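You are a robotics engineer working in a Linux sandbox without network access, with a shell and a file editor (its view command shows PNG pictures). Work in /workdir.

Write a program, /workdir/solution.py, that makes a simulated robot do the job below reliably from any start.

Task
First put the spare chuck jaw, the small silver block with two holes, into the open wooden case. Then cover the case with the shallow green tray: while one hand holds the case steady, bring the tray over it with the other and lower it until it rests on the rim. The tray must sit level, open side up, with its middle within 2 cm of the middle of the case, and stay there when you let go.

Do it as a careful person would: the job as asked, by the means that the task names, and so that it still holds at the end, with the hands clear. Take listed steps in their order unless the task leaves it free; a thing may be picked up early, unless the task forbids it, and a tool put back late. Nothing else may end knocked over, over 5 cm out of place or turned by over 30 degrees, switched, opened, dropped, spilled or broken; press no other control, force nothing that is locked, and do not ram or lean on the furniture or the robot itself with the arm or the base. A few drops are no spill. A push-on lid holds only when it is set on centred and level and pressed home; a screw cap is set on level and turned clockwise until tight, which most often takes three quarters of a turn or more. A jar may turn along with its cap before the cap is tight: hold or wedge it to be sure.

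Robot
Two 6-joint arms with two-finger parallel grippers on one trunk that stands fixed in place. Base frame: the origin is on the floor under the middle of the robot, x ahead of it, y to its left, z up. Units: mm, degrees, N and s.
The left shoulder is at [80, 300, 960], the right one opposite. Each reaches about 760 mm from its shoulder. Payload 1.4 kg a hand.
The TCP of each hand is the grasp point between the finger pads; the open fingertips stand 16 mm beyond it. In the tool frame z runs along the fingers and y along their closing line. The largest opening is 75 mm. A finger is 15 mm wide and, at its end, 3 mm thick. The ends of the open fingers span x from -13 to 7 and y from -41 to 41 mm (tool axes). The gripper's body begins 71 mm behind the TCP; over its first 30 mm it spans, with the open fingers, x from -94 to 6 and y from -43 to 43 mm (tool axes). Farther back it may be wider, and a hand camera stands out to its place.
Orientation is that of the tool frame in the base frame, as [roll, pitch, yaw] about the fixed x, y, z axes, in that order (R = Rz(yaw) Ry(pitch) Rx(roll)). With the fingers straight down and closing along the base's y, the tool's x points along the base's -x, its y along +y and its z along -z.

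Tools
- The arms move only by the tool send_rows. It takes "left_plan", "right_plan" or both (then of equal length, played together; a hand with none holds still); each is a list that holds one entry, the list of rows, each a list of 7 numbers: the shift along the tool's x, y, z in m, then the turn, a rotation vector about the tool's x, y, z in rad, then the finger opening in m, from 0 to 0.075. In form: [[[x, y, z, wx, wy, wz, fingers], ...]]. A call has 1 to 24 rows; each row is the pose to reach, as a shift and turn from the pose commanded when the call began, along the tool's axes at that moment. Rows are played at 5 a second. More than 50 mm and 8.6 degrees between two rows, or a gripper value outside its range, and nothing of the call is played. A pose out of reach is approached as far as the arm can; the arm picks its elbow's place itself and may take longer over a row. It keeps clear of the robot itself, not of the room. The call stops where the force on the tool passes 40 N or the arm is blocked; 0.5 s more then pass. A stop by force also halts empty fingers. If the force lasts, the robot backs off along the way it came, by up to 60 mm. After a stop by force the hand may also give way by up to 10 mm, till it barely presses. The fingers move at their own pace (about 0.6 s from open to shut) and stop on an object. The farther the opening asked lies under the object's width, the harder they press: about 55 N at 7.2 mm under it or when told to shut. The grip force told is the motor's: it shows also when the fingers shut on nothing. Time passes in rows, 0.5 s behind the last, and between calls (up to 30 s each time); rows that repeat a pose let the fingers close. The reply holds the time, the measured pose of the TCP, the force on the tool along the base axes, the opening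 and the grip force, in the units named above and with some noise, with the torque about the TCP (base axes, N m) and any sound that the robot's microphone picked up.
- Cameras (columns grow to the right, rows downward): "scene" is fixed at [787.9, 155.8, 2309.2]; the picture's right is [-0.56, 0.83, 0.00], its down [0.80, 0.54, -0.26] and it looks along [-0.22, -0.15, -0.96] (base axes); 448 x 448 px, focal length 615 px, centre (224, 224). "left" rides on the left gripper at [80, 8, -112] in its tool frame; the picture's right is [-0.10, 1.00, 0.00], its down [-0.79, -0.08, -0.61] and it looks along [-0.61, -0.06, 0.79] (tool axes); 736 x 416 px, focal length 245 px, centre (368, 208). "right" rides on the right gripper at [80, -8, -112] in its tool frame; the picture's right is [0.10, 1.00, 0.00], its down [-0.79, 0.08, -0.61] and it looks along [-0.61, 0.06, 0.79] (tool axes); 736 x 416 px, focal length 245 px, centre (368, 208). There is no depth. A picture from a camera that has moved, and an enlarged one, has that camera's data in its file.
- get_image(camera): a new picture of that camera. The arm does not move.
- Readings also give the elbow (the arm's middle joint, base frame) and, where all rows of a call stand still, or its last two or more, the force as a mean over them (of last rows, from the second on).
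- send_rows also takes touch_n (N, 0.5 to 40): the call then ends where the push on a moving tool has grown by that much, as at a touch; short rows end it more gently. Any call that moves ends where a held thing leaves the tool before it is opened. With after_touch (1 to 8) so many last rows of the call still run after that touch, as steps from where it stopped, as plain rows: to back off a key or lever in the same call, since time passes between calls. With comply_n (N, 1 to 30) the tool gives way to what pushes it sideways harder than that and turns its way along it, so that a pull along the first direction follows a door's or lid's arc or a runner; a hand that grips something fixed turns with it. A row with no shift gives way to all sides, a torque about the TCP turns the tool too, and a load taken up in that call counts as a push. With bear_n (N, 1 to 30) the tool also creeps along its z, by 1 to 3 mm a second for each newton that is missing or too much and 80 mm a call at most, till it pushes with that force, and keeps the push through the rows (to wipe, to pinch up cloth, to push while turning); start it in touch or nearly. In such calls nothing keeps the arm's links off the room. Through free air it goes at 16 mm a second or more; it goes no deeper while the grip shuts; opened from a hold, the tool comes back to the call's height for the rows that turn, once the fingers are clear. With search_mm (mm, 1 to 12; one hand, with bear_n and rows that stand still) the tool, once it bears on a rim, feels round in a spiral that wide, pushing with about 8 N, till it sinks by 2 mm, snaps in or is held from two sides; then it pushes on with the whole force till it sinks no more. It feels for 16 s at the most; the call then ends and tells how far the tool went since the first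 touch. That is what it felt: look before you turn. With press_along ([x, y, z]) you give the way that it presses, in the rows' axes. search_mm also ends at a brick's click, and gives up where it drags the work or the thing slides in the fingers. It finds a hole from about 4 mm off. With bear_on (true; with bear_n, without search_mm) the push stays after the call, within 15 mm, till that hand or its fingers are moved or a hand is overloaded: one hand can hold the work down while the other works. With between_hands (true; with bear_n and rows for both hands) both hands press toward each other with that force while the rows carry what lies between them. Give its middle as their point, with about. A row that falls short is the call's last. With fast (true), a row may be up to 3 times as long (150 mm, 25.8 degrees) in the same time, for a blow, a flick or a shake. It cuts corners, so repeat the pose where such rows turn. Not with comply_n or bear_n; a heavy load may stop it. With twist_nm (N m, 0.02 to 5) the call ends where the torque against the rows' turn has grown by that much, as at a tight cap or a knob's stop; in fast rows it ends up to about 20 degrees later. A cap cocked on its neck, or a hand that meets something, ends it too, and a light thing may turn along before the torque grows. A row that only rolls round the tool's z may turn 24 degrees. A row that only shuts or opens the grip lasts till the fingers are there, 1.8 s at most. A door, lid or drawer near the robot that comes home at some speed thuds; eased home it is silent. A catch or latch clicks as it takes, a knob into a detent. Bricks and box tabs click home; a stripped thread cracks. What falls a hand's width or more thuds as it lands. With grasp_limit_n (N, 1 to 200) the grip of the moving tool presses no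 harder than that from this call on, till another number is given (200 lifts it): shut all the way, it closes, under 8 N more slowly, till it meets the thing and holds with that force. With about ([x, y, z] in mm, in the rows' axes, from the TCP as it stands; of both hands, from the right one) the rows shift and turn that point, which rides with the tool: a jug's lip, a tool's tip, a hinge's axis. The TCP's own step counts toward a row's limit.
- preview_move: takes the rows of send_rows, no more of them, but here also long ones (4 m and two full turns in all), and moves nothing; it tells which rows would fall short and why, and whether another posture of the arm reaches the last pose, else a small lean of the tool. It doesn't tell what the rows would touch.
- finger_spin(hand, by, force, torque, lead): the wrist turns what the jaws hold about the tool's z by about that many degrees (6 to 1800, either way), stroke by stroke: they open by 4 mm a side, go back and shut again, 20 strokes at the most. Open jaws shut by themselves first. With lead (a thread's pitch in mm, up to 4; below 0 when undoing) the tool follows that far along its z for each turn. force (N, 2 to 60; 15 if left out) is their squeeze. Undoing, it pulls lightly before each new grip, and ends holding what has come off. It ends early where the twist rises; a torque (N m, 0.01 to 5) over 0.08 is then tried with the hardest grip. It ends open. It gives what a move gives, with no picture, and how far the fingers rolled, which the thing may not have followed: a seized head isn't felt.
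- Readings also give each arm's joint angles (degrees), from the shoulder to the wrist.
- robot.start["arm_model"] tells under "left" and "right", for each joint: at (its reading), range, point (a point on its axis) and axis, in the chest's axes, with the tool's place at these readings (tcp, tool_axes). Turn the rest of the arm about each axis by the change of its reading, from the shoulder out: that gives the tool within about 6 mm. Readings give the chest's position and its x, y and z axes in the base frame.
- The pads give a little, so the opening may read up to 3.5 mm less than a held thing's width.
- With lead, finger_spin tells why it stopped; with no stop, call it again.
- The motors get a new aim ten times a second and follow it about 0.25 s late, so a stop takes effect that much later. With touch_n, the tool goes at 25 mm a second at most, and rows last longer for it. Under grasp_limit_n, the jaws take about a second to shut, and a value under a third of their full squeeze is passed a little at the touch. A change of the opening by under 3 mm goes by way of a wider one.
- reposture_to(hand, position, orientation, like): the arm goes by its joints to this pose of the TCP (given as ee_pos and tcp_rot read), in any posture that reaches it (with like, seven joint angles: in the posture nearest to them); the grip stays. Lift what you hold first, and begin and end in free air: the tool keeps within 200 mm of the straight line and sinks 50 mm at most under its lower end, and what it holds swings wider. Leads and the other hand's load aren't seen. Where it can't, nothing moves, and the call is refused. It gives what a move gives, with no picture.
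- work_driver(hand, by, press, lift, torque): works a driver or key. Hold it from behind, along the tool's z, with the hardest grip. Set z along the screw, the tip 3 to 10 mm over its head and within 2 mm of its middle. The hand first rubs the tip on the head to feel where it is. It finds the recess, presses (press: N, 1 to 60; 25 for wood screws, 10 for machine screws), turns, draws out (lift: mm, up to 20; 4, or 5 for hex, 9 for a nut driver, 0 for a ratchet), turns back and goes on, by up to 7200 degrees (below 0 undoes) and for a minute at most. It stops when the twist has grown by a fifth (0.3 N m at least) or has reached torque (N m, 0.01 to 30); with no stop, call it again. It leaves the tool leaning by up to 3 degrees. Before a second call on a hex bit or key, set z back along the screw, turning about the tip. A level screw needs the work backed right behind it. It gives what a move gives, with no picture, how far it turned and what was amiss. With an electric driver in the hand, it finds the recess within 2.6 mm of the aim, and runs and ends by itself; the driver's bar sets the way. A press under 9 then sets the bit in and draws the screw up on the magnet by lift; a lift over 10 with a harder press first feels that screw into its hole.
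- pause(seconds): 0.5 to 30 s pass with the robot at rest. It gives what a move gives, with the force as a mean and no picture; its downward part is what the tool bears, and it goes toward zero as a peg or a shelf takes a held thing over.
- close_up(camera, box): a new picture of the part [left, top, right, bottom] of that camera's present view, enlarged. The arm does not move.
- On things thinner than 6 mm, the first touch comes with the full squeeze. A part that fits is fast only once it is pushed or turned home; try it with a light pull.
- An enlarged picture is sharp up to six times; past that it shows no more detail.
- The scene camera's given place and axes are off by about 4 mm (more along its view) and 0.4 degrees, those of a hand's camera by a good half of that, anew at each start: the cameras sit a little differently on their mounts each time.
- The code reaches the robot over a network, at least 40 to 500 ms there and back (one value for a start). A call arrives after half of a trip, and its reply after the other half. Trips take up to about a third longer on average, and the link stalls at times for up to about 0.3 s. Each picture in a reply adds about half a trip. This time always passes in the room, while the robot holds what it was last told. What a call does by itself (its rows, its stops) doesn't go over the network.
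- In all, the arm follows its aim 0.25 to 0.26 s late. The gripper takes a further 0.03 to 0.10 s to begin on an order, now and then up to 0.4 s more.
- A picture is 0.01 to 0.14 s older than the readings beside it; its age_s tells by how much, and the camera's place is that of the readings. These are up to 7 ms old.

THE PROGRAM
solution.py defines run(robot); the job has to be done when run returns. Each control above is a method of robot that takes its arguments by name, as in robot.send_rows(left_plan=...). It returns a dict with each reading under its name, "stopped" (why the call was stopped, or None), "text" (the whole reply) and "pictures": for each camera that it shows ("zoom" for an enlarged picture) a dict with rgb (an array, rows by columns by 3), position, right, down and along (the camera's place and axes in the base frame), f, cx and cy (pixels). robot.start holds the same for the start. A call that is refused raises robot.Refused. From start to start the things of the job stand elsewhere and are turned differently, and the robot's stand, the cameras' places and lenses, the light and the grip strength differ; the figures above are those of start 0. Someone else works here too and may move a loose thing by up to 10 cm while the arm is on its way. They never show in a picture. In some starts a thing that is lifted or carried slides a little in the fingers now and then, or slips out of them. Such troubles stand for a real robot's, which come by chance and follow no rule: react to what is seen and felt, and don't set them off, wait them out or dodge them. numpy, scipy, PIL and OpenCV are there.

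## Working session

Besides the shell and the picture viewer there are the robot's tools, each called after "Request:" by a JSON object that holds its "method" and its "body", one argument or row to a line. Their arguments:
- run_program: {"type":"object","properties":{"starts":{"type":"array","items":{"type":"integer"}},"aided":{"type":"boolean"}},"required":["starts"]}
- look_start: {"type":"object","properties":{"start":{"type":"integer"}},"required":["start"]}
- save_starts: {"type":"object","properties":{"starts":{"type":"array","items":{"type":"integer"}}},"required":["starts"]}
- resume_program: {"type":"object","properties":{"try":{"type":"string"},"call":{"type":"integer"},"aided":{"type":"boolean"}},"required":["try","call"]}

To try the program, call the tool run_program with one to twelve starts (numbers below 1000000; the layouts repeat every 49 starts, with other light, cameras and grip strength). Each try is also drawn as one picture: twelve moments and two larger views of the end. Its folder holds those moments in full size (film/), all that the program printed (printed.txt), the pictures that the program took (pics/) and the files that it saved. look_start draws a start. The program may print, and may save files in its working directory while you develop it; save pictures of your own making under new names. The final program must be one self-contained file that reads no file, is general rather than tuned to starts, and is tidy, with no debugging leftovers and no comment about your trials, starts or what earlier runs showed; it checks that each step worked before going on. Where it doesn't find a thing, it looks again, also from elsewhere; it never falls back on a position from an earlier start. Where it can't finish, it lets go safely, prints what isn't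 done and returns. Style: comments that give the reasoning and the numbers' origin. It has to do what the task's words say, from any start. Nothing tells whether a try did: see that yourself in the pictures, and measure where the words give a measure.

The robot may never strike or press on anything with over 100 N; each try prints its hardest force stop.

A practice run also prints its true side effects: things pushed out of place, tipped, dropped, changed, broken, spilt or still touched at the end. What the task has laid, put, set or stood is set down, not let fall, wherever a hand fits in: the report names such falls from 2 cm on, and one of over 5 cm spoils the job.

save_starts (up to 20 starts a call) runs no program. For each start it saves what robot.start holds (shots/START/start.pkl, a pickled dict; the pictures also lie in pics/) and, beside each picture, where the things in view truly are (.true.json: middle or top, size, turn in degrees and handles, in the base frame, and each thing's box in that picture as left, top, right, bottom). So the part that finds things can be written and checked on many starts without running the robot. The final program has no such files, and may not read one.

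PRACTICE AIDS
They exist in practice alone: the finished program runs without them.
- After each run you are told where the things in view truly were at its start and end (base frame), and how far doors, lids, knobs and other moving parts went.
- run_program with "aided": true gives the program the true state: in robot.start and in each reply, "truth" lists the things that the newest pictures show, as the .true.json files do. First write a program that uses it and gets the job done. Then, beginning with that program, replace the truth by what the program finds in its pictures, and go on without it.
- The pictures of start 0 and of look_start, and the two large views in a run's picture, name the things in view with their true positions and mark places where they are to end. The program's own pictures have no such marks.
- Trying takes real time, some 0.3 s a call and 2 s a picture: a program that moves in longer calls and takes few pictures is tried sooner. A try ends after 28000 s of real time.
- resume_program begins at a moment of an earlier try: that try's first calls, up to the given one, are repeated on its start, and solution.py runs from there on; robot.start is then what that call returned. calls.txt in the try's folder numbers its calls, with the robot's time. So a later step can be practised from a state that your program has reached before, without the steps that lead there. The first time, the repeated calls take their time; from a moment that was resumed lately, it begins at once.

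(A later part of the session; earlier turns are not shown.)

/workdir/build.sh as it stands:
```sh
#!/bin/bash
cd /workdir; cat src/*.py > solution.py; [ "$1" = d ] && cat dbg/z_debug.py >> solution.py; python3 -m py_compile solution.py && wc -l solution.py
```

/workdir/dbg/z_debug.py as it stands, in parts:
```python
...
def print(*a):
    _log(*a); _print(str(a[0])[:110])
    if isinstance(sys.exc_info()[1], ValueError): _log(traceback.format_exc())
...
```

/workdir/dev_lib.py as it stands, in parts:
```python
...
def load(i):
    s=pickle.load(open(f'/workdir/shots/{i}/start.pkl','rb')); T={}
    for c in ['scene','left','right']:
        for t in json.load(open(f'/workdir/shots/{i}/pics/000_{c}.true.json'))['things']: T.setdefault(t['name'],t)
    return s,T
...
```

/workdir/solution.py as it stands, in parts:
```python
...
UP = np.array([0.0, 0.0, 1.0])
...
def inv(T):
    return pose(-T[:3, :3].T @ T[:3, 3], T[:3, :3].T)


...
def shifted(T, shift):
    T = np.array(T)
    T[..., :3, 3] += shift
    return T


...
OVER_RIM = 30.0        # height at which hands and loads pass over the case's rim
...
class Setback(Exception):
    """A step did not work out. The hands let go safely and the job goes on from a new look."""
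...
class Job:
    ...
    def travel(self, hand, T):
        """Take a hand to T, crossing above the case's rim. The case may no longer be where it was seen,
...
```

```bash
cd /workdir; cat src/b_vision.py
```

```text
# ---------------------------------------------------------------- pictures

class View:
    """A picture with its camera."""

    def __init__(self, picture):
        self.rgb = np.asarray(picture["rgb"], np.float32)
        axes = np.array([picture["right"], picture["down"], picture["along"]], float).T
        self.T = pose(picture["position"], Rotation.from_matrix(axes).as_matrix())
        self.f = float(picture["f"])
        self.centre = np.array([picture["cx"], picture["cy"]], float)
        self.size = np.array(self.rgb.shape[1::-1])
        self.hidden = np.zeros(self.rgb.shape[:2], np.uint8)
        self.white = np.ones(3, np.float32)
        self.glare = (self.rgb.min(-1) > 225) | (self.rgb.max(-1) > 250)      # too bright to show a colour

    def project(self, points):
        """Pixels and depths of points."""
        local = apply(inv(self.T), points)
        return self.centre + self.f * local[..., :2] / np.maximum(local[..., 2:], 1e-3), local[..., 2]

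    def on_plane(self, pixels, z):
        """Where the rays through pixels meet the level plane at height z."""
        flat = (np.asarray(pixels, float) - self.centre) / self.f
        rays = np.concatenate([flat, np.ones_like(flat[..., :1])], -1) @ self.T[:3, :3].T
        return self.T[:3, 3] + rays * (z - self.T[2, 3]) / np.minimum(rays[..., 2:], -1e-3)

    def at_height(self, T, z):
        """A pose slid along the line of sight to height z."""
        ray = T[:3, 3] - self.T[:3, 3]
        return shifted(T, ray * (z - T[2, 3]) / ray[2])

    def sample(self, image, pixels, outside=0.0):
        at = (np.asarray(pixels) - 0.5).astype(np.float32)
        flat = at.reshape(1, -1, 2) if at.ndim < 3 else at
        values = cv2.remap(image, flat, None, cv2.INTER_LINEAR, borderValue=outside)
        return values.reshape(at.shape[:-1] + image.shape[2:])

    def paint(self, points, radius=0.0, into=None):
        """Fill the picture of the convex hull of points, grown by a radius in mm."""
        mask = np.zeros_like(self.hidden) if into is None else into
        pixels, depth = self.project(points)
        ahead = depth > 15
        if ahead.any():
            ring = np.exp(2j * np.pi * np.arange(10) / 10)
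            grown = (pixels[ahead] @ [1, 1j])[:, None] + ring * (radius * self.f / depth[ahead, None])
            grown = np.clip(np.stack([grown.real, grown.imag], -1).reshape(-1, 2) - 0.5, -9000, 9000)
            cv2.fillConvexPoly(mask, cv2.convexHull(np.round(grown * 8).astype(np.int32)), 1, shift=3)
        return mask

    def grey(self):
        """The camera's colour cast: bench, floor and walls are grey and fill most of a whole picture."""
        pixels = self.rgb[::4, ::4].reshape(-1, 3)
        top, low = pixels.max(1), pixels.min(1)
        dull = pixels[(low > 50) & (top < 245) & (top - low < 0.33 * top) & (pixels[:, 0] < pixels[:, 2] + 8)]
        if len(dull) < 50:
            return np.ones(3, np.float32)
        return np.median(dull / dull.mean(1, keepdims=True), 0)

    def channels(self):
        return np.moveaxis(cv2.GaussianBlur(self.rgb, (0, 0), 0.7) / self.white, -1, 0)

    def tint(self, name):
        """A thing's colour against grey of any brightness. It is linear, so it is at half height on an edge."""
        r, g, b = self.channels()
        return g - (r + b) / 2 if name == "tray" else r - b

    def colour(self, name):
        """Positive on pixels that have a thing's colour, negative elsewhere."""
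        r, g, b = self.channels()
        total = r + g + b + 30
        if name == "tray":
            return (np.minimum(g - r, g - b) - 4) / total - 0.045
        if name == "case":
            # Overexposed wood loses half its warmth. Overexposed white gains some once the cast is taken out,
            # so blue has to be low as it came, too.
            red, blue = r * self.white[0], b * self.white[2]
            warm = np.minimum(r - b - np.where(red > 248, 0.035, 0.075) * total, red - blue - 0.025 * total)
            return np.minimum(warm, 3 * np.minimum(r - 0.97 * g, g - 0.66 * r)) / total
        r, g, b = np.minimum([r, g, b], 255 / self.white.max())     # so that overexposed white stays white
        if name == "red":       # or pink, where it shines
            return (r - g - abs(g - b)) / total - 0.035
        if name == "yellow":
            return (np.minimum(r, g) - b - 2 * abs(r - g)) / total - 0.05
        return 0.5 * np.percentile(total, 75) - total      # black

    def mask(self, name):
        """1 on the pixels of a thing's colour, and on the glare between them."""
        mask = (self.colour(name) > 0).astype(np.uint8)
        amid = cv2.morphologyEx(mask & (self.hidden == 0), cv2.MORPH_CLOSE, np.ones((15, 15)))
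        for contour in cv2.findContours(amid, cv2.RETR_EXTERNAL, cv2.CHAIN_APPROX_SIMPLE)[0]:
            cv2.fillConvexPoly(amid, cv2.convexHull(contour), 1)
        return mask | amid & self.glare

    def hide(self, arm, T, opening, margin):
        """Mark what an arm covers, with a margin in mm."""
        for points, radius in hand_parts(opening):
            self.paint(apply(T, points), radius + margin, self.hidden)
        if np.linalg.norm(self.T[:3, 3] - T[:3, 3]) > 160:      # not this hand's own camera
            for points, radius in arm.camera_parts:
                self.paint(apply(T, points), radius + margin, self.hidden)
            links = arm.points(arm.joints(T))
            for k, radius in enumerate(LINK_RADII):
                self.paint(spread_along(links[k:k + 2], 40.0), radius + margin, self.hidden)

    def of(self, name):
        """This picture as one of the case or the tray. The tray may hide the case."""
        view = copy.copy(self)
        if name == "case":
            view.hidden = self.hidden | cv2.dilate(self.mask("tray"), np.ones((5, 5)))
        return view

    def covers(self, points):
        """The share of these points that is in the picture and not hidden."""
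        pixels, depth = self.project(points)
        return np.mean((self.sample(self.hidden.astype(np.float32), pixels, 1.0) < 0.5) & (depth > 25))


# Size; radii of the lower, upper and upright edges; how far the walls draw in towards the foot.
# The tray has a rolled lip that stands out by 1 mm.
SHAPES = {"case": (CASE, (3.0, 4.0, 4.0), 0.0), "tray": (TRAY + [2, 2, 0], (2.0, 1.0, 9.0), 4.0)}


def outline(name, T, eye, spacing=4.0):
    """Points along a thing's outline as seen from eye, in the thing's frame,
    each with its edge's direction and the outward normal there."""
    size, rounding, taper = SHAPES[name]
    eye = apply(inv(T), eye)
    points, alongs, normals = [], [], []
    for k in range(3):
        for signs in ((-1, -1), (-1, 1), (1, -1), (1, 1)):
            faces = np.delete(np.eye(3), k, 0) * np.array(signs)[:, None]
            ends = faces.sum(0) + np.outer([-1, 1], np.eye(3)[k])
            radius = rounding[2 if k == 2 else int(ends[0, 2] > 0)]
            ends = ends * (size / 2 - np.outer(ends[:, 2] < 0, [taper, taper, 0])) + size[2] / 2 * UP
            faces = unit(faces - np.outer(faces[:, 2] == 0, UP) * taper / size[2])
            # An edge is on the outline where one of its two faces is turned to the eye and the other is not.
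            if np.prod(faces @ (eye - ends[0])) > 0:
                continue
            along, length = unit(ends[1] - ends[0]), np.linalg.norm(ends[1] - ends[0])
            axis = ends[0] - radius * faces.sum(0)
            normal = unit(np.cross(along, eye - axis))
            normal *= np.sign(normal @ faces.sum(0))
            trim = 2 + rounding[0 if k == 2 else 2]
            steps = np.arange(trim, length - trim, spacing)
            if name == "tray" and k == 0 and signs[1] < 0:
                steps = steps[abs(steps - length / 2) > 60]     # a white label covers the middle of a long wall
            points.append(axis + radius * normal + steps[:, None] * along)
            alongs.append(np.tile(along, (len(steps), 1)))
            normals.append(np.tile(normal, (len(steps), 1)))
    return np.vstack(points), np.vstack(alongs), np.vstack(normals)


class Fit:
    """A fitted pose, with what supports it."""

    def __init__(self, T, share=0.0, seen=0.0, weight=np.zeros((6, 6)), pull=np.zeros(6)):
        self.T = T
        self.share = share      # part of the outline in view that was found where the pose has it
        self.seen = seen        # length of outline found, mm
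        # What the picture alone says of the step from the starting pose: weight @ step = pull.
        self.weight, self.pull = weight, pull


def find_edges(view, name, maps, T, scope):
    """For points on the outline of a pose, the nearest place across it where the thing's colour ends.
    Gives the points, their normals in the picture, the edges' pixels and which were found."""
    inside, tint = maps
    points, alongs, normals = outline(name, T, view.T[:3, 3])
    pixels, depth = view.project(apply(T, points))
    along = unit(view.project(apply(T, points + alongs))[0] - pixels)
    across = along[:, ::-1] * [1, -1]
    across *= np.sign(((view.project(apply(T, points + normals))[0] - pixels) * across).sum(1))[:, None]
    hidden = view.hidden.astype(np.float32)
    keep = (depth > 25) & (view.sample(hidden, pixels, 1.0) < 0.5)
    points, pixels, across = points[keep], pixels[keep], across[keep]
    if len(points) == 0:
        return points, across, pixels, np.zeros(0, bool)
    steps = np.arange(-scope - 4, scope + 5)
    lines = pixels[:, None] + steps[None, :, None] * across[:, None]
    runs = np.lib.stride_tricks.sliding_window_view
    window = runs(view.sample(inside, lines), 9, axis=1)
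    blocked = runs(view.sample(hidden, lines, 1.0), 9, axis=1).max(-1) > 0.1
    step = (window[..., :4].mean(-1) - window[..., 5:].mean(-1)) * ~blocked
    offsets = steps[4:-4]
    best = np.argmax(np.where(step > 0.6, step - 0.3 * abs(offsets) / scope, 0), 1)
    rows = np.arange(len(best))
    found = step[rows, best] > 0.6
    edges = pixels + offsets[best, None] * across
    # The mask's rim depends on its threshold; the steepest fall of the tint does not.
    # Shading on the rounded edges puts that fall half a pixel inside the outline.
    fine = np.arange(-3.5, 3.6, 0.5)
    profile = view.sample(tint, edges[:, None] + fine[None, :, None] * across[:, None])
    fall = np.maximum(profile[:, :-1] - profile[:, 1:], 0) ** 2 + 1e-6
    edges = edges + ((fall @ (fine[1:] - 0.25)) / fall.sum(1) + 0.5)[:, None] * across
    clear = ~blocked[:, scope]
    return points[clear | found], across[clear | found], edges[clear | found], found[clear | found]


def fit_outline(view, name, start, sigma, pivot, scope):
    """Move the pose `start` until its outline lies on the rim of the thing's colour. sigma says how far
    start may be out (3 shifts, 3 turns about pivot); it holds whatever the picture leaves open.
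    Edges are sought within `scope` pixels at first, then ever closer."""
    maps = view.mask(name).astype(np.float32), view.tint(name)
    sigma, step = np.asarray(sigma, float), np.zeros(6)
    for r in [r for r in (80, 80, 56, 40, 40, 28, 20, 14, 10, 7, 5, 4, 4) if r <= scope]:
        points, across, edges, found = find_edges(view, name, maps, moved(start, step, pivot), r)
        if found.sum() < 12:
            return Fit(start)
        points, across, edges = points[found], across[found], edges[found]

        def misses(x):
            return ((view.project(apply(moved(start, x, pivot), points))[0] - edges) * across).sum(1)

        for _ in range(3):
            miss = misses(step)
            slopes = np.stack([(misses(step + 0.01 * e) - miss) / 0.01 for e in np.eye(6)], 1)
            # Neighbouring points err alike, so a dozen of them count as one measurement good to 0.7 px.
            weight = 1 / (1 + (miss / (0.3 * r)) ** 2) ** 2 / (12 * max(0.7, 0.1 * r) ** 2)
            normal = slopes.T @ (weight[:, None] * slopes) + np.diag(sigma ** -2)
            step = step - np.linalg.solve(normal, slopes.T @ (weight * miss) + step / sigma ** 2)
    good = (abs(misses(step)) < 2.0).sum()
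    return Fit(moved(start, step, pivot), good / len(found), 4.0 * good, normal - np.diag(sigma ** -2), normal @ step)


def fit_from_afar(view, name, start, scope=28):
    """Fit place and heading in the scene camera. Its distance is uncertain by about 8 mm, which changes
    a thing's size in the picture: the fit may slide along the line of sight, and is slid back afterwards."""
    fit = fit_outline(view, name, start, [30, 30, 8, 0.3, 0.3, 15], start[:3, 3], scope)
    fit.T = view.at_height(fit.T, start[2, 3])
    return fit


def fit_level(view, start, z):
    """Fit the tray standing level at height z, on the line of sight to the pose `start`."""
    fit = fit_from_afar(view, "tray", standing(view.at_height(start, z)[:2, 3], heading(start), z))
    fit.T = standing(fit.T[:2, 3], heading(fit.T), z)
    return fit


def fit_freely(view, start):
    """Fit the tray with its tilt and height left open, from several tilts: it may lean on something.
    Its size in the scene camera gives its height to about 15 mm, its outline the tilt to about 4 degrees."""
    middle = apply(start, TRAY[2] / 2 * UP)
    tilted = [moved(start, np.append([0, 0, 0], start[:3, :2] @ angles), middle)
              for angles in ((0, 0), (25, 0), (-25, 0), (0, 15), (0, -15))]
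    return max((fit_outline(view, "tray", T, [40] * 3 + [12] * 3, middle, 56) for T in tilted), key=lambda fit: fit.seen)


def despeckled(mask):
    return cv2.morphologyEx(mask.astype(np.uint8), cv2.MORPH_OPEN, np.ones((3, 3)))


def overlap(view, name, T):
    """How well the patch of a thing's colour matches its shape at this pose, where it can be seen: 0 to 1.
    An outline may fit on two edges when the thing has slid along them; its area does not."""
    shape = (view.paint(apply(T, corners(SHAPES[name][0]))) > 0) & (view.hidden == 0)
    labels = cv2.connectedComponents(despeckled(view.mask(name) & (view.hidden == 0)))[1]
    patch = np.isin(labels, labels[shape]) & (labels > 0)
    return (patch & shape).sum() / max((patch | shape & ~view.glare).sum(), 1)


def foreign_area(view, case):
    """Area in mm2 of the largest patch seen through the case's opening that is not wood, nor dark like a finger."""
    inside = view.paint(apply(case, corners(CASE - [26, 26, 0])[1::2])) > 0
    wood = view.colour("case") > 0
    if not (inside & wood).any():
        return 0.0
    light = view.rgb.mean(-1)
    mask = inside & ~wood & (view.hidden == 0) & (light > 0.45 * np.median(light[inside & wood]))
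    stats = cv2.connectedComponentsWithStats(despeckled(mask))[2]
    depth = view.project(case[:3, 3] + JAW[2] * UP)[1]
    return stats[1:, cv2.CC_STAT_AREA].max(initial=0) * (depth / view.f) ** 2


# The part of the bench that is searched: all that the arms reach, x and y.
WORK_LOW, WORK_HIGH = np.array([200.0, -560.0]), np.array([780.0, 800.0])


def search_box(view, name, z=BENCH):
    """Find the case or the tray standing level at height z anywhere in the work area: a Fit, or None."""
    size = SHAPES[name][0]
    mask = despeckled(view.mask(name) & (view.hidden == 0))
    count, labels, stats, middles = cv2.connectedComponentsWithStats(mask)
    places = view.on_plane(middles, z + size[2] / 2)[:, :2]
    blobs = [k for k in range(1, count) if np.all((places[k] > WORK_LOW) & (places[k] < WORK_HIGH))]
    if not blobs:
        return None
    # Each pixel votes for or against being covered by the thing. Hidden pixels abstain,
    # and so does a border round the picture, into which the thing may reach.
    votes = np.pad(np.where(view.hidden > 0, 0, 2.0 * mask - 1), 150).astype(np.float32)
    bordered = copy.copy(view)
    bordered.centre, bordered.hidden = view.centre + 150, np.pad(view.hidden, 150)
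    biggest = max(blobs, key=lambda k: stats[k, cv2.CC_STAT_AREA])
    home, best = places[biggest], (0.0, None)
    for yaw in range(0, 90 if name == "case" else 180, 10):
        T = standing(home, yaw, z)
        shape = bordered.paint(apply(T, corners(size)))
        x, y, w, h = cv2.boundingRect(shape)
        if w * h == 0:
            continue
        total = cv2.filter2D(votes, -1, shape[y:y + h, x:x + w].astype(np.float32), anchor=(0, 0),
                             borderType=cv2.BORDER_CONSTANT)
        top, left = max(0, y - h), max(0, x - w)
        _, score, _, (u, v) = cv2.minMaxLoc(total[top:y + h, left:x + w])
        if score / shape.sum() > best[0]:
            middle = middles[biggest] + (left + u - x, top + v - y)
            best = (score / shape.sum(), standing(view.on_plane(middle, z + size[2] / 2), yaw, z))
    if best[0] < 0.2:
        return None
    return fit_from_afar(view, name, best[1], 14)


# Spots of colour on the machines: x and y from the deburrer's axis, z, a radius within and one round the spot.
LANDMARKS = (("yellow", 0, 0, 932, 34, 62),        # the deburrer's cup
             ("red", -92, 0, 845, 9, 35),          # its switch
             ("red", -75, 295, 884, 5, 35),        # the length gauge's knob
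             ("black", -78, 590, 840, 11, 75))     # its display


def search_machines(view):
    """The x and y of the deburrer's axis, or None. Each landmark scores up to 1, and it takes two to be sure."""
    axes = np.stack(np.meshgrid(np.arange(520, 920, 3.0), np.arange(-480, 0, 3.0), [0]), -1)[:, :, 0]
    ring = [turn(UP, angle)[0] for angle in range(0, 360, 30)]
    score = 0.0
    for name, x, y, z, *radii in LANDMARKS:
        mask = ((view.colour(name) > 0) & (view.hidden == 0)).astype(np.float32)
        within, around = (np.mean([view.sample(mask, view.project(axes + (x, y, z) + radius * way)[0]) for way in ring], 0)
                          for radius in radii)
        score += np.maximum(within - 1.5 * around, 0)
    _, best, _, (column, row) = cv2.minMaxLoc(cv2.GaussianBlur(score, (0, 0), 1.0))
    return axes[row, column, :2] if best > 1.4 else None


HOLES = 15.0       # the jaw's two dark sockets lie this far either side of its middle


def search_jaw(view, low, high, size=JAW, marked=True, cell=1.5):
    """The likeliest places of the jaw between the corners low and high, as (score, pose), best first.
    Its silver mirrors the room and may be as grey as the bench, so the marks are two dark spots on a plain
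    face, and edges round that face. After a fall the spots may not be on top; then only the edges count."""
    middle = (np.asarray(low) + high) / 2
    steps = np.arange(-1, 1, cell / (np.linalg.norm(high - middle) + 60)) * (np.linalg.norm(high - middle) + 60)
    grid = np.stack(np.meshgrid(steps, steps), -1)
    pixels, depth = view.project(np.concatenate([grid + middle, np.full(grid.shape[:2] + (1,), BENCH + size[2])], -1))
    blur = max(0.5, 0.4 * cell * view.f / max(np.median(depth), 50))
    rgb = view.sample(cv2.GaussianBlur(view.rgb, (0, 0), blur), pixels) / view.white
    light = np.log(rgb.mean(-1) + 12)
    unfit = (view.sample(view.hidden.astype(np.float32), pixels, 1.0) > 0.3) | (depth < 25)
    unfit |= (np.ptp(rgb, axis=-1) > 0.3 * rgb.max(-1)) | (rgb.mean(-1) < 0.35 * np.median(view.rgb))
    disc = cv2.getStructuringElement(cv2.MORPH_ELLIPSE, (int(12 / cell) | 1,) * 2)
    spots = cv2.GaussianBlur(cv2.morphologyEx(light, cv2.MORPH_BLACKHAT, disc), (0, 0), 1.2 / cell)
    slack_disc = np.ones((3, 3))
    length, width = int(size[0] / cell), int(size[1] / cell)
    found = []
    for yaw in range(0, 180, 5):
        spin = cv2.getRotationMatrix2D((-steps[0] / cell,) * 2, yaw, 1.0)
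        level, dark, bad = (cv2.warpAffine(a.astype(np.float32), spin, light.shape, borderMode=cv2.BORDER_REPLICATE)
                            for a in (light, spots, unfit))
        across, along = (np.minimum(abs(cv2.Sobel(level, -1, dx, 1 - dx)) / 0.4, 1) for dx in (0, 1))

        def both(image, offset, axis):
            return [np.roll(image, sign * round(offset / cell), axis) for sign in (-1, 1)]

        sides = both(cv2.dilate(cv2.blur(across - along, (length - 4, 1)), slack_disc), size[1] / 2, 0)
        sides += both(cv2.dilate(cv2.blur(along - across, (1, width - 4)), slack_disc), size[0] / 2, 1)
        edges = np.mean(np.sqrt(np.maximum(sides, 0)), 0)
        rough = np.maximum(across, along)
        if marked:
            holes = np.minimum(*both(cv2.dilate(dark, slack_disc), HOLES, 1))
            plain = np.mean(both(cv2.blur(rough, (int(8 / cell), int(20 / cell))), 29, 1), 0)
            score = np.sqrt(np.clip(holes / 0.5, 0, 1)) * (edges - 0.5 * plain)
        else:
            score = edges - cv2.blur(rough, (length - int(10 / cell), width - int(10 / cell)))
        score -= 2 * np.maximum(cv2.blur(bad, (length, width)) - 0.12, 0)
        _, best, _, at = cv2.minMaxLoc(score)
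        xy = middle + turn(UP, yaw)[:2, :2] @ (steps[0] + cell * np.array(at))
        if np.all((xy > low) & (xy < high)):
            found.append((best, standing(xy, yaw)))
    found.sort(key=lambda item: -item[0])
    return [(score, T) for k, (score, T) in enumerate(found)
            if all(gap(T, other)[0] > 30 for _, other in found[:k])][:3]


def edge_score(view, slopes, T, size, shifts):
    """How clearly the visible edges of a box show in the picture, from 0 to 1, for each of many shifts of it."""
    eye, ends, pieces = apply(inv(T), view.T[:3, 3]), corners(size), []
    for a, b in ends[EDGES]:
        outward = np.sign(a - size[2] / 2 * UP) * (a == b)
        if (outward * unit(eye - a)).max() > 0.05:
            # Along a piece of some 30 mm the brightness steps one way, so its slope is averaged with its sign.
            count = int(np.linalg.norm(b - a) / 30)
            pieces.append(np.linspace(a, b, 8 * count + 2)[1:-1].reshape(count, 8, 3))
    pieces = apply(T, np.concatenate(pieces))
    pixels = view.project(pieces)[0]
    along = unit(pixels[:, -1] - pixels[:, 0])
    slope = view.sample(slopes, view.project(pieces.reshape(-1, 3) + shifts[:, None])[0])
    slope = slope.reshape(len(shifts), len(pieces), 8, 2).mean(2)
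    step = np.maximum(abs((slope * along[:, ::-1] * [1, -1]).sum(-1)) - abs((slope * along).sum(-1)), 0)
    return (step / (step + 0.02)).mean(1)      # a step of 5 % in brightness counts half


def fit_jaw(view, T, size, spans, swing):
    """Fit the jaw's whole box in a hand's picture, which gives its distance too: first coarsely, then finely.
    The pose T may be out by `spans` mm across the picture, down it and along the line of sight,
    and turned either way by the rotation vector `swing`. Gives the score and the pose."""
    middle = size[2] / 2 * UP
    ray = unit(apply(T, middle) - view.T[:3, 3])
    across = unit(np.cross(ray, view.T[:3, 1]))
    axes = np.array([across, np.cross(ray, across), ray])
    free = 1 - cv2.dilate(view.hidden, np.ones((5, 5)))
    for blur, step, spans, swing in ((1.8, 2, spans, swing), (1.0, 1, (3, 3, 9), 0.4 * swing)):
        light = cv2.GaussianBlur(np.log(view.rgb.mean(-1) + 20), (0, 0), blur)
        slopes = np.stack(np.gradient(light)[::-1], -1) * free[..., None] * np.float32(blur)
        shifts = combinations(*(np.arange(-span, span + 1, k * step) for span, k in zip(spans, (1, 1, 3)))) @ axes
        turned = [moved(T, np.append([0, 0, 0], share * swing), apply(T, middle)) for share in np.linspace(-1, 1, 5)]
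        scores = np.array([edge_score(view, slopes, start, size, shifts) for start in turned])
        i, j = np.unravel_index(scores.argmax(), scores.shape)
        T = shifted(turned[i], shifts[j])
    return scores.max(), T


def fit_held_jaw(view, T, size, hand):
    """How far the jaw has slid down from its pose T in a hand at the pose `hand`: score and mm.
    It lies in front of the fingers, whose edges would fit too, so it is only sought where it can slide to."""
    view.hidden[:] = 0
    fits = [fit_jaw(view, raised(T, -slide), size, (2, 6, 6), 8 * hand[:3, 1]) for slide in range(0, 37, 6)]
    score, seen = max(fits, key=lambda fit: fit[0])
    return score, ((inv(seen) - inv(T)) @ hand)[2, 3]


def point_fit(expected, seen, pivot):
    """A Fit that says no more than that a point is seen, to about 2 mm, away from where it was expected."""
    slopes = np.hstack([np.eye(3), np.radians(np.cross(np.eye(3), expected - pivot)).T]) / 2.0
    return Fit(pose(seen), weight=slopes.T @ slopes, pull=slopes.T @ (seen - expected) / 2.0)
```

```bash
cd /workdir; ./build.sh d; cat > dbg/x_giveup.py <<'E'
ROUNDS = 2
_run = run
def run(robot):
    import zlib
    pick = int(abs(robot.start["right_ee_pos"][0] * 10)) % 2
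    def fail(*a, **k):
        raise Setback("test")
    print("pick", pick)
    if pick:
        Job.place_jaw = fail
    else:
        def lay(self, goal):
            hand = self.left
            self.travel(hand, shifted(goal, OVER_RIM * UP) @ inv(hand.load.pose))
            raise Setback("test")
        Job.lay_tray = lay
    _run(robot)
E
cat dbg/x_giveup.py >> solution.py; tail -30 dbg/z_debug.py
```

```text
1965 solution.py
_wrap(Job, 'survey', lambda r, self: ' | '.join(f"{n} {_p(T)}" for n, T in self.at.items()) + f" in {self.jaw_in}")
_wrap(Hand, 'set_down', lambda r, *a: f"{r:.1f}")
_wrap(Hand, 'cross', lambda r, self, T, *a: f"{self.name} slack {self.slack(T):.0f}")
_count = [0]
def _saved(v, self, view, own=None):
    _count[0] += 1
    pickle.dump(dict(T=v.T, f=v.f, centre=v.centre, white=v.white, hidden=np.packbits(v.hidden), at=self.at, own=own and own.name, truth=_last.get('truth'), hands={h.name: (h.T, h.width, h.load and tuple(h.load)[1:]) for h in self.hands}), open(f'v{_count[0]:02d}.pkl', 'wb'))
    m = f"v{_count[0]:02d} {own.name if own else ''}"
    for t in _last.get('truth') or []:
        for h in self.hands:
            if h.load and t['name'] == _NAMES[h.load.name]:
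                E = h.carried
                m += f" truth {t['centre']} yaw {t['yaw']} tilt {t['tilt']} | est {apply(E, h.load.size[2]/2*UP).round()} yaw {heading(E):.0f} tilt {tilt(E):.1f}"
    return m
_wrap(Job, 'prepare', _saved)
class _Spy:
    def __init__(self, robot): self._r = robot
    def __getattr__(self, k):
        a = getattr(self._r, k)
        if k not in ('get_image', 'close_up'): return a
        def f(**kw):
            r = a(**kw); _last['truth'] = r.get('truth'); return r
        return f
_run = run
def run(robot):
    spy = _Spy(robot)
    if len(robot.start.get('pictures', {})) < 3:
        spy.start = dict(robot.pause(seconds=0.5))
        spy.start['pictures'] = {c: robot.get_image(camera=c)['pictures'][c] for c in ('scene', 'left', 'right')}
    _run(spy)
```

Request:
{"method": "run_program", "body": {
  "starts": [1071,1072,1074,1075],
  "aided": true
}}

```text
start 1071: the program crashed; ended at 0 s after 0 calls; force stops 0; side effects: none; picture: runs/037_start1071/film.png
truly, at the start (base frame, mm): soft chuck jaw middle [563.0, -48.0, 820.0], turned -133.0 degrees; small wooden case middle [358.0, 174.0, 849.0], turned -172.0 degrees; finished parts tray middle [392.0, 479.0, 822.0], turned -90.0 degrees; deburrer switch middle [548.0, -190.0, 842.0], turned to -40.0 degrees (shut -40.0, open 40.0); deburring cone middle [640.0, -190.0, 918.0], turned to 0.0 degrees (shut 0.0, open 360.0); gauge slide middle [588.0, 105.0, 845.0], slid to 0.0 (shut 0.0, open 56.0); parts scale tare button middle [564.0, 555.0, 819.0], slid to -0.0 (shut 0.0, open 2.0); chip brush middle [745.0, 380.0, 808.0], turned -92.0 degrees; sponge middle [730.0, 160.0, 816.0]; parts scale middle [650.0, 610.0, 809.0], turned -90.0 degrees
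truly, at the end (base frame, mm): soft chuck jaw middle [563.0, -48.0, 820.0], turned -133.0 degrees; small wooden case middle [358.0, 174.0, 849.0], turned -172.0 degrees; finished parts tray middle [392.0, 479.0, 822.0], turned -90.0 degrees; deburrer switch middle [548.0, -190.0, 842.0], turned to -40.0 degrees (shut -40.0, open 40.0); deburring cone middle [640.0, -190.0, 918.0], turned to 0.0 degrees (shut 0.0, open 360.0); gauge slide middle [588.0, 105.0, 845.0], slid to 0.0 (shut 0.0, open 56.0); parts scale tare button middle [564.0, 555.0, 819.0], slid to -0.0 (shut 0.0, open 2.0); chip brush middle [745.0, 380.0, 808.0], turned -92.0 degrees; sponge middle [730.0, 160.0, 816.0]; parts scale middle [650.0, 610.0, 809.0], turned -90.0 degrees
truly, parts that move: deburrer switch turns from -40 (shut) to 40 (open) degrees: -40 at the start, -40 to -40 on the way, -40 at the end; deburring cone turns from 0 (shut) to 360 (open) degrees: 0 at the start, 0 to 0 on the way, 0 at the end; gauge slide slides from 0 (shut) to 56 (open) mm: 0 at the start, 0 to 0 on the way, 0 at the end; parts scale tare button slides from 0 (shut) to 2 (open) mm: -0 at the start, -0 to -0 on the way, -0 at the end
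pick
Traceback (most recent call last):
  File "solution.py", line 1982, in run
    _run(robot)
    ~~~~^^^^^^^
  File "solution.py", line 1965, in run
    _run(spy)
    ~~~~^^^^^
  File "solution.py", line 1965, in run
    _run(spy)
    ~~~~^^^^^
  File "solution.py", line 1965, in run
    _run(spy)
    ~~~~^^^^^
  File "solution.py", line 1962, in run
    if len(robot.start.get('pictures', {})) < 3:
           ^^^^^^^^^^^
  File "solution.py", line 1954, in __getattr__
    a = getattr(self._r, k)
  File "solution.py", line 1954, in __getattr__
    a = getattr(self._r, k)
  File "solution.py", line 1954, in __getattr__
    a = getattr(self._r, k)
RecursionError: maximum recursion depth exceeded

start 1072: the program crashed; ended at 0 s after 0 calls; force stops 0; side effects: none; picture: runs/037_start1072/film.png
truly, at the start (base frame, mm): soft chuck jaw middle [489.0, -232.0, 820.0], turned -154.0 degrees; small wooden case middle [524.0, 50.0, 849.0], turned -160.0 degrees; finished parts tray middle [455.0, 373.0, 822.0], turned -90.0 degrees; deburrer switch middle [648.0, -190.0, 842.0], turned to -40.0 degrees (shut -40.0, open 40.0); gauge slide middle [688.0, 105.0, 845.0], slid to 0.0 (shut 0.0, open 56.0); deburring cone middle [740.0, -190.0, 918.0], turned to 0.0 degrees (shut 0.0, open 360.0); parts scale tare button middle [664.0, 555.0, 819.0], slid to -0.0 (shut 0.0, open 2.0)
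truly, at the end (base frame, mm): soft chuck jaw middle [489.0, -232.0, 820.0], turned -154.0 degrees; small wooden case middle [524.0, 50.0, 849.0], turned -160.0 degrees; finished parts tray middle [455.0, 373.0, 822.0], turned -90.0 degrees; deburrer switch middle [648.0, -190.0, 842.0], turned to -40.0 degrees (shut -40.0, open 40.0); gauge slide middle [688.0, 105.0, 845.0], slid to 0.0 (shut 0.0, open 56.0); deburring cone middle [740.0, -190.0, 918.0], turned to 0.0 degrees (shut 0.0, open 360.0); parts scale tare button middle [664.0, 555.0, 819.0], slid to -0.0 (shut 0.0, open 2.0)
truly, parts that move: deburrer switch turns from -40 (shut) to 40 (open) degrees: -40 at the start, -40 to -40 on the way, -40 at the end; gauge slide slides from 0 (shut) to 56 (open) mm: 0 at the start, 0 to 0 on the way, 0 at the end; deburring cone turns from 0 (shut) to 360 (open) degrees: 0 at the start, 0 to 0 on the way, 0 at the end; parts scale tare button slides from 0 (shut) to 2 (open) mm: -0 at the start, -0 to -0 on the way, -0 at the end
pick
Traceback (most recent call last):
  File "solution.py", line 1982, in run
    _run(robot)
    ~~~~^^^^^^^
  File "solution.py", line 1965, in run
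    _run(spy)
    ~~~~^^^^^
  File "solution.py", line 1965, in run
    _run(spy)
    ~~~~^^^^^
  File "solution.py", line 1965, in run
    _run(spy)
    ~~~~^^^^^
  File "solution.py", line 1962, in run
    if len(robot.start.get('pictures', {})) < 3:
           ^^^^^^^^^^^
  File "solution.py", line 1954, in __getattr__
    a = getattr(self._r, k)
  File "solution.py", line 1954, in __getattr__
    a = getattr(self._r, k)
  File "solution.py", line 1954, in __getattr__
    a = getattr(self._r, k)
RecursionError: maximum recursion depth exceeded

start 1074: the program crashed; ended at 0 s after 0 calls; force stops 0; side effects: none; picture: runs/037_start1074/film.png
truly, at the start (base frame, mm): soft chuck jaw middle [536.0, -142.0, 820.0], turned 112.0 degrees; small wooden case middle [445.0, 78.0, 849.0], turned -89.0 degrees; finished parts tray middle [422.0, 513.0, 822.0], turned -90.0 degrees; deburrer switch middle [598.0, -190.0, 842.0], turned to -40.0 degrees (shut -40.0, open 40.0); gauge slide middle [638.0, 105.0, 845.0], slid to 0.0 (shut 0.0, open 56.0); deburring cone middle [690.0, -190.0, 918.0], turned to 0.0 degrees (shut 0.0, open 360.0); parts scale tare button middle [614.0, 555.0, 819.0], slid to -0.0 (shut 0.0, open 2.0); sponge middle [780.0, 173.0, 816.0]; chip brush middle [795.0, 380.0, 808.0], turned -92.0 degrees; parts scale middle [700.0, 610.0, 809.0], turned -90.0 degrees
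truly, at the end (base frame, mm): soft chuck jaw middle [536.0, -142.0, 820.0], turned 112.0 degrees; small wooden case middle [445.0, 78.0, 849.0], turned -89.0 degrees; finished parts tray middle [422.0, 513.0, 822.0], turned -90.0 degrees; deburrer switch middle [598.0, -190.0, 842.0], turned to -40.0 degrees (shut -40.0, open 40.0); gauge slide middle [638.0, 105.0, 845.0], slid to 0.0 (shut 0.0, open 56.0); deburring cone middle [690.0, -190.0, 918.0], turned to 0.0 degrees (shut 0.0, open 360.0); parts scale tare button middle [614.0, 555.0, 819.0], slid to -0.0 (shut 0.0, open 2.0); sponge middle [780.0, 173.0, 816.0]; chip brush middle [795.0, 380.0, 808.0], turned -92.0 degrees; parts scale middle [700.0, 610.0, 809.0], turned -90.0 degrees
truly, parts that move: deburrer switch turns from -40 (shut) to 40 (open) degrees: -40 at the start, -40 to -40 on the way, -40 at the end; gauge slide slides from 0 (shut) to 56 (open) mm: 0 at the start, 0 to 0 on the way, 0 at the end; deburring cone turns from 0 (shut) to 360 (open) degrees: 0 at the start, 0 to 0 on the way, 0 at the end; parts scale tare button slides from 0 (shut) to 2 (open) mm: -0 at the start, -0 to -0 on the way, -0 at the end
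pick
Traceback (most recent call last):
  File "solution.py", line 1982, in run
    _run(robot)
    ~~~~^^^^^^^
  File "solution.py", line 1965, in run
    _run(spy)
    ~~~~^^^^^
  File "solution.py", line 1965, in run
    _run(spy)
    ~~~~^^^^^
  File "solution.py", line 1965, in run
    _run(spy)
    ~~~~^^^^^
  File "solution.py", line 1962, in run
    if len(robot.start.get('pictures', {})) < 3:
           ^^^^^^^^^^^
  File "solution.py", line 1954, in __getattr__
    a = getattr(self._r, k)
  File "solution.py", line 1954, in __getattr__
    a = getattr(self._r, k)
  File "solution.py", line 1954, in __getattr__
    a = getattr(self._r, k)
RecursionError: maximum recursion depth exceeded

start 1075: the program crashed; ended at 0 s after 0 calls; force stops 0; side effects: none; picture: runs/037_start1075/film.png
truly, at the start (base frame, mm): soft chuck jaw middle [474.0, -278.0, 820.0], turned 172.0 degrees; small wooden case middle [497.0, -21.0, 849.0], turned 12.0 degrees; finished parts tray middle [491.0, 399.0, 822.0], turned -90.0 degrees; gauge slide middle [638.0, 155.0, 845.0], slid to 0.0 (shut 0.0, open 56.0); parts scale tare button middle [614.0, 605.0, 819.0], slid to -0.0 (shut 0.0, open 2.0); chip brush middle [795.0, 430.0, 808.0], turned -92.0 degrees
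truly, at the end (base frame, mm): soft chuck jaw middle [474.0, -278.0, 820.0], turned 172.0 degrees; small wooden case middle [497.0, -21.0, 849.0], turned 12.0 degrees; finished parts tray middle [491.0, 399.0, 822.0], turned -90.0 degrees; gauge slide middle [638.0, 155.0, 845.0], slid to 0.0 (shut 0.0, open 56.0); parts scale tare button middle [614.0, 605.0, 819.0], slid to -0.0 (shut 0.0, open 2.0); chip brush middle [795.0, 430.0, 808.0], turned -92.0 degrees
truly, parts that move: gauge slide slides from 0 (shut) to 56 (open) mm: 0 at the start, 0 to 0 on the way, 0 at the end; parts scale tare button slides from 0 (shut) to 2 (open) mm: -0 at the start, -0 to -0 on the way, -0 at the end
pick
Traceback (most recent call last):
  File "solution.py", line 1982, in run
    _run(robot)
    ~~~~^^^^^^^
  File "solution.py", line 1965, in run
    _run(spy)
    ~~~~^^^^^
  File "solution.py", line 1965, in run
    _run(spy)
    ~~~~^^^^^
  File "solution.py", line 1965, in run
    _run(spy)
    ~~~~^^^^^
  File "solution.py", line 1962, in run
    if len(robot.start.get('pictures', {})) < 3:
           ^^^^^^^^^^^
  File "solution.py", line 1954, in __getattr__
    a = getattr(self._r, k)
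  File "solution.py", line 1954, in __getattr__
    a = getattr(self._r, k)
  File "solution.py", line 1954, in __getattr__
    a = getattr(self._r, k)
RecursionError: maximum recursion depth exceeded
```

```bash
cd /workdir; sed -i 's/_run\b/_run2/g; s/print("pick", pick)/print(f"pick {pick}")/' dbg/x_giveup.py; ./build.sh d; cat dbg/x_giveup.py >> solution.py; cat dbg/x_giveup.py
```

```text
1965 solution.py
ROUNDS = 2
_run2 = run
def run(robot):
    import zlib
    pick = int(abs(robot.start["right_ee_pos"][0] * 10)) % 2
    def fail(*a, **k):
        raise Setback("test")
    print(f"pick {pick}")
    if pick:
        Job.place_jaw = fail
    else:
        def lay(self, goal):
            hand = self.left
            self.travel(hand, shifted(goal, OVER_RIM * UP) @ inv(hand.load.pose))
            raise Setback("test")
        Job.lay_tray = lay
    _run2(robot)
```

Request:
{"method": "run_program", "body": {
  "starts": [1071,1072,1074,1075],
  "aided": true
}}

```text
start 1071: the program ran to its end; ended at 107 s after 71 calls; force stops 0; side effects: none; picture: runs/038_start1071/film.png
truly, at the start (base frame, mm): soft chuck jaw middle [563.0, -48.0, 820.0], turned -133.0 degrees; small wooden case middle [358.0, 174.0, 849.0], turned -172.0 degrees; finished parts tray middle [392.0, 479.0, 822.0], turned -90.0 degrees; deburrer switch middle [548.0, -190.0, 842.0], turned to -40.0 degrees (shut -40.0, open 40.0); deburring cone middle [640.0, -190.0, 918.0], turned to 0.0 degrees (shut 0.0, open 360.0); gauge slide middle [588.0, 105.0, 845.0], slid to 0.0 (shut 0.0, open 56.0); parts scale tare button middle [564.0, 555.0, 819.0], slid to -0.0 (shut 0.0, open 2.0); chip brush middle [745.0, 380.0, 808.0], turned -92.0 degrees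; sponge middle [730.0, 160.0, 816.0]; parts scale middle [650.0, 610.0, 809.0], turned -90.0 degrees
truly, at the end (base frame, mm): soft chuck jaw middle [488.0, -9.0, 816.0], turned 164.0 degrees; small wooden case middle [358.0, 174.0, 849.0], turned -172.0 degrees; finished parts tray middle [392.0, 479.0, 822.0], turned -90.0 degrees; gauge slide middle [588.0, 105.0, 845.0], slid to 0.0 (shut 0.0, open 56.0); deburrer switch middle [548.0, -190.0, 842.0], turned to -40.0 degrees (shut -40.0, open 40.0); deburring cone middle [640.0, -190.0, 918.0], turned to 0.0 degrees (shut 0.0, open 360.0); door key middle [296.0, -709.0, 1073.0], slid to -0.0 (shut 0.0, open 3.0); chuck key middle [319.0, -709.0, 1073.0], slid to -0.0 (shut 0.0, open 3.0); sponge middle [730.0, 160.0, 816.0]; drives on key middle [358.0, -711.0, 1065.0], slid to -0.0 (shut 0.0, open 3.0); way oil key middle [374.0, -730.0, 1176.0], slid to -0.0 (shut 0.0, open 3.0); steel tube middle [855.0, -70.0, 949.0], turned -180.0 degrees; faced tube middle [855.0, 80.0, 949.0], turned -100.0 degrees
truly, parts that move: deburrer switch turns from -40 (shut) to 40 (open) degrees: -40 at the start, -40 to -40 on the way, -40 at the end; deburring cone turns from 0 (shut) to 360 (open) degrees: 0 at the start, 0 to 0 on the way, 0 at the end; gauge slide slides from 0 (shut) to 56 (open) mm: 0 at the start, 0 to 0 on the way, 0 at the end; parts scale tare button slides from 0 (shut) to 2 (open) mm: -0 at the start, -0 to -0 on the way, -0 at the end; door key slides from 0 (shut) to 3 (open) mm: -0 at the start, -0 to -0 on the way, -0 at the end; chuck key slides from 0 (shut) to 3 (open) mm: -0 at the start, -0 to -0 on the way, -0 at the end; drives on key slides from 0 (shut) to 3 (open) mm: -0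 at the start, -0 to -0 on the way, -0 at the end; way oil key slides from 0 (shut) to 3 (open) mm: -0 at the start, -0 to -0 on the way, -0 at the end
pick 1
Setback: the jaw has slipped out of the left hand.
Setback: test.
Not done: the jaw is not in the case, and the case is not covered.

start 1072: the program ran to its end; ended at 76 s after 48 calls; force stops 0; side effects: none; picture: runs/038_start1072/film.png
truly, at the start (base frame, mm): soft chuck jaw middle [489.0, -232.0, 820.0], turned -154.0 degrees; small wooden case middle [524.0, 50.0, 849.0], turned -160.0 degrees; finished parts tray middle [455.0, 373.0, 822.0], turned -90.0 degrees; deburrer switch middle [648.0, -190.0, 842.0], turned to -40.0 degrees (shut -40.0, open 40.0); gauge slide middle [688.0, 105.0, 845.0], slid to 0.0 (shut 0.0, open 56.0); deburring cone middle [740.0, -190.0, 918.0], turned to 0.0 degrees (shut 0.0, open 360.0); parts scale tare button middle [664.0, 555.0, 819.0], slid to -0.0 (shut 0.0, open 2.0)
truly, at the end (base frame, mm): soft chuck jaw middle [497.0, -234.0, 820.0], turned -155.0 degrees; small wooden case middle [524.0, 50.0, 849.0], turned -160.0 degrees; finished parts tray middle [455.0, 373.0, 822.0], turned -90.0 degrees; deburrer switch middle [648.0, -190.0, 842.0], turned to -40.0 degrees (shut -40.0, open 40.0); deburring cone middle [740.0, -190.0, 918.0], turned to 0.0 degrees (shut 0.0, open 360.0); gauge slide middle [688.0, 105.0, 845.0], slid to 0.0 (shut 0.0, open 56.0)
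truly, parts that move: deburrer switch turns from -40 (shut) to 40 (open) degrees: -40 at the start, -40 to -40 on the way, -40 at the end; gauge slide slides from 0 (shut) to 56 (open) mm: 0 at the start, 0 to 0 on the way, 0 at the end; deburring cone turns from 0 (shut) to 360 (open) degrees: 0 at the start, 0 to 0 on the way, 0 at the end; parts scale tare button slides from 0 (shut) to 2 (open) mm: -0 at the start, -0 to -0 on the way, -0 at the end
pick 1
Setback: test.
Setback: test.
Not done: the jaw is not in the case, and the case is not covered.

start 1074: the program ran to its end; ended at 219 s after 118 calls; force stops 0; side effects: none; picture: runs/038_start1074/film.png
truly, at the start (base frame, mm): soft chuck jaw middle [536.0, -142.0, 820.0], turned 112.0 degrees; small wooden case middle [445.0, 78.0, 849.0], turned -89.0 degrees; finished parts tray middle [422.0, 513.0, 822.0], turned -90.0 degrees; deburrer switch middle [598.0, -190.0, 842.0], turned to -40.0 degrees (shut -40.0, open 40.0); gauge slide middle [638.0, 105.0, 845.0], slid to 0.0 (shut 0.0, open 56.0); deburring cone middle [690.0, -190.0, 918.0], turned to 0.0 degrees (shut 0.0, open 360.0); parts scale tare button middle [614.0, 555.0, 819.0], slid to -0.0 (shut 0.0, open 2.0); sponge middle [780.0, 173.0, 816.0]; chip brush middle [795.0, 380.0, 808.0], turned -92.0 degrees; parts scale middle [700.0, 610.0, 809.0], turned -90.0 degrees
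truly, at the end (base frame, mm): soft chuck jaw middle [431.0, 82.0, 830.0], turned 2.0 degrees; small wooden case middle [445.0, 78.0, 849.0], turned -89.0 degrees; finished parts tray middle [422.0, 518.0, 822.0], turned -88.0 degrees; parts scale tare button middle [614.0, 555.0, 819.0], slid to -0.0 (shut 0.0, open 2.0); deburrer switch middle [598.0, -190.0, 842.0], turned to -40.0 degrees (shut -40.0, open 40.0); gauge slide middle [638.0, 105.0, 845.0], slid to 0.0 (shut 0.0, open 56.0); deburring cone middle [690.0, -190.0, 918.0], turned to 0.0 degrees (shut 0.0, open 360.0); parts scale middle [700.0, 610.0, 809.0], turned -90.0 degrees
truly, parts that move: deburrer switch turns from -40 (shut) to 40 (open) degrees: -40 at the start, -40 to -40 on the way, -40 at the end; gauge slide slides from 0 (shut) to 56 (open) mm: 0 at the start, 0 to 0 on the way, 0 at the end; deburring cone turns from 0 (shut) to 360 (open) degrees: 0 at the start, 0 to 0 on the way, 0 at the end; parts scale tare button slides from 0 (shut) to 2 (open) mm: -0 at the start, -0 to -0 on the way, -0 at the end; coolant key slides from 0 (shut) to 3 (open) mm: -0 at the start, -0 to -0 on the way, -0 at the end; door key slides from 0 (shut) to 3 (open) mm: -0 at the start, -0 to -0 on the way, -0 at the end; feed dial turns from -60 (shut) to 60 (open) degrees: 60 at the start, 60 to 60 on the way, 60 at the end; chuck key slides from 0 (shut) to 3 (open) mm: -0 at the start, -0 to -0 on the way, -0 at the end
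pick 0
Setback: test.
Not done: the jaw is in the case, but the tray was not seen to rest in the middle of the rim.

start 1075: the program ran to its end; ended at 73 s after 54 calls; force stops 0; side effects: none; picture: runs/038_start1075/film.png
truly, at the start (base frame, mm): soft chuck jaw middle [474.0, -278.0, 820.0], turned 172.0 degrees; small wooden case middle [497.0, -21.0, 849.0], turned 12.0 degrees; finished parts tray middle [491.0, 399.0, 822.0], turned -90.0 degrees; gauge slide middle [638.0, 155.0, 845.0], slid to 0.0 (shut 0.0, open 56.0); parts scale tare button middle [614.0, 605.0, 819.0], slid to -0.0 (shut 0.0, open 2.0); chip brush middle [795.0, 430.0, 808.0], turned -92.0 degrees
truly, at the end (base frame, mm): soft chuck jaw middle [465.0, -272.0, 820.0], turned 172.0 degrees; small wooden case middle [497.0, -21.0, 849.0], turned 12.0 degrees; finished parts tray middle [491.0, 399.0, 822.0], turned -90.0 degrees; deburrer switch middle [598.0, -140.0, 842.0], turned to -40.0 degrees (shut -40.0, open 40.0); deburring cone middle [690.0, -140.0, 918.0], turned to 0.0 degrees (shut 0.0, open 360.0)
truly, parts that move: gauge slide slides from 0 (shut) to 56 (open) mm: 0 at the start, 0 to 0 on the way, 0 at the end; parts scale tare button slides from 0 (shut) to 2 (open) mm: -0 at the start, -0 to -0 on the way, -0 at the end; deburrer switch turns from -40 (shut) to 40 (open) degrees: -40 at the start, -40 to -40 on the way, -40 at the end; deburring cone turns from 0 (shut) to 360 (open) degrees: 0 at the start, 0 to 0 on the way, 0 at the end
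pick 1
Setback: the jaw has slipped out of the right hand.
Setback: the jaw has slipped out of the right hand.
Not done: the jaw is not in the case, and the case is not covered.
```

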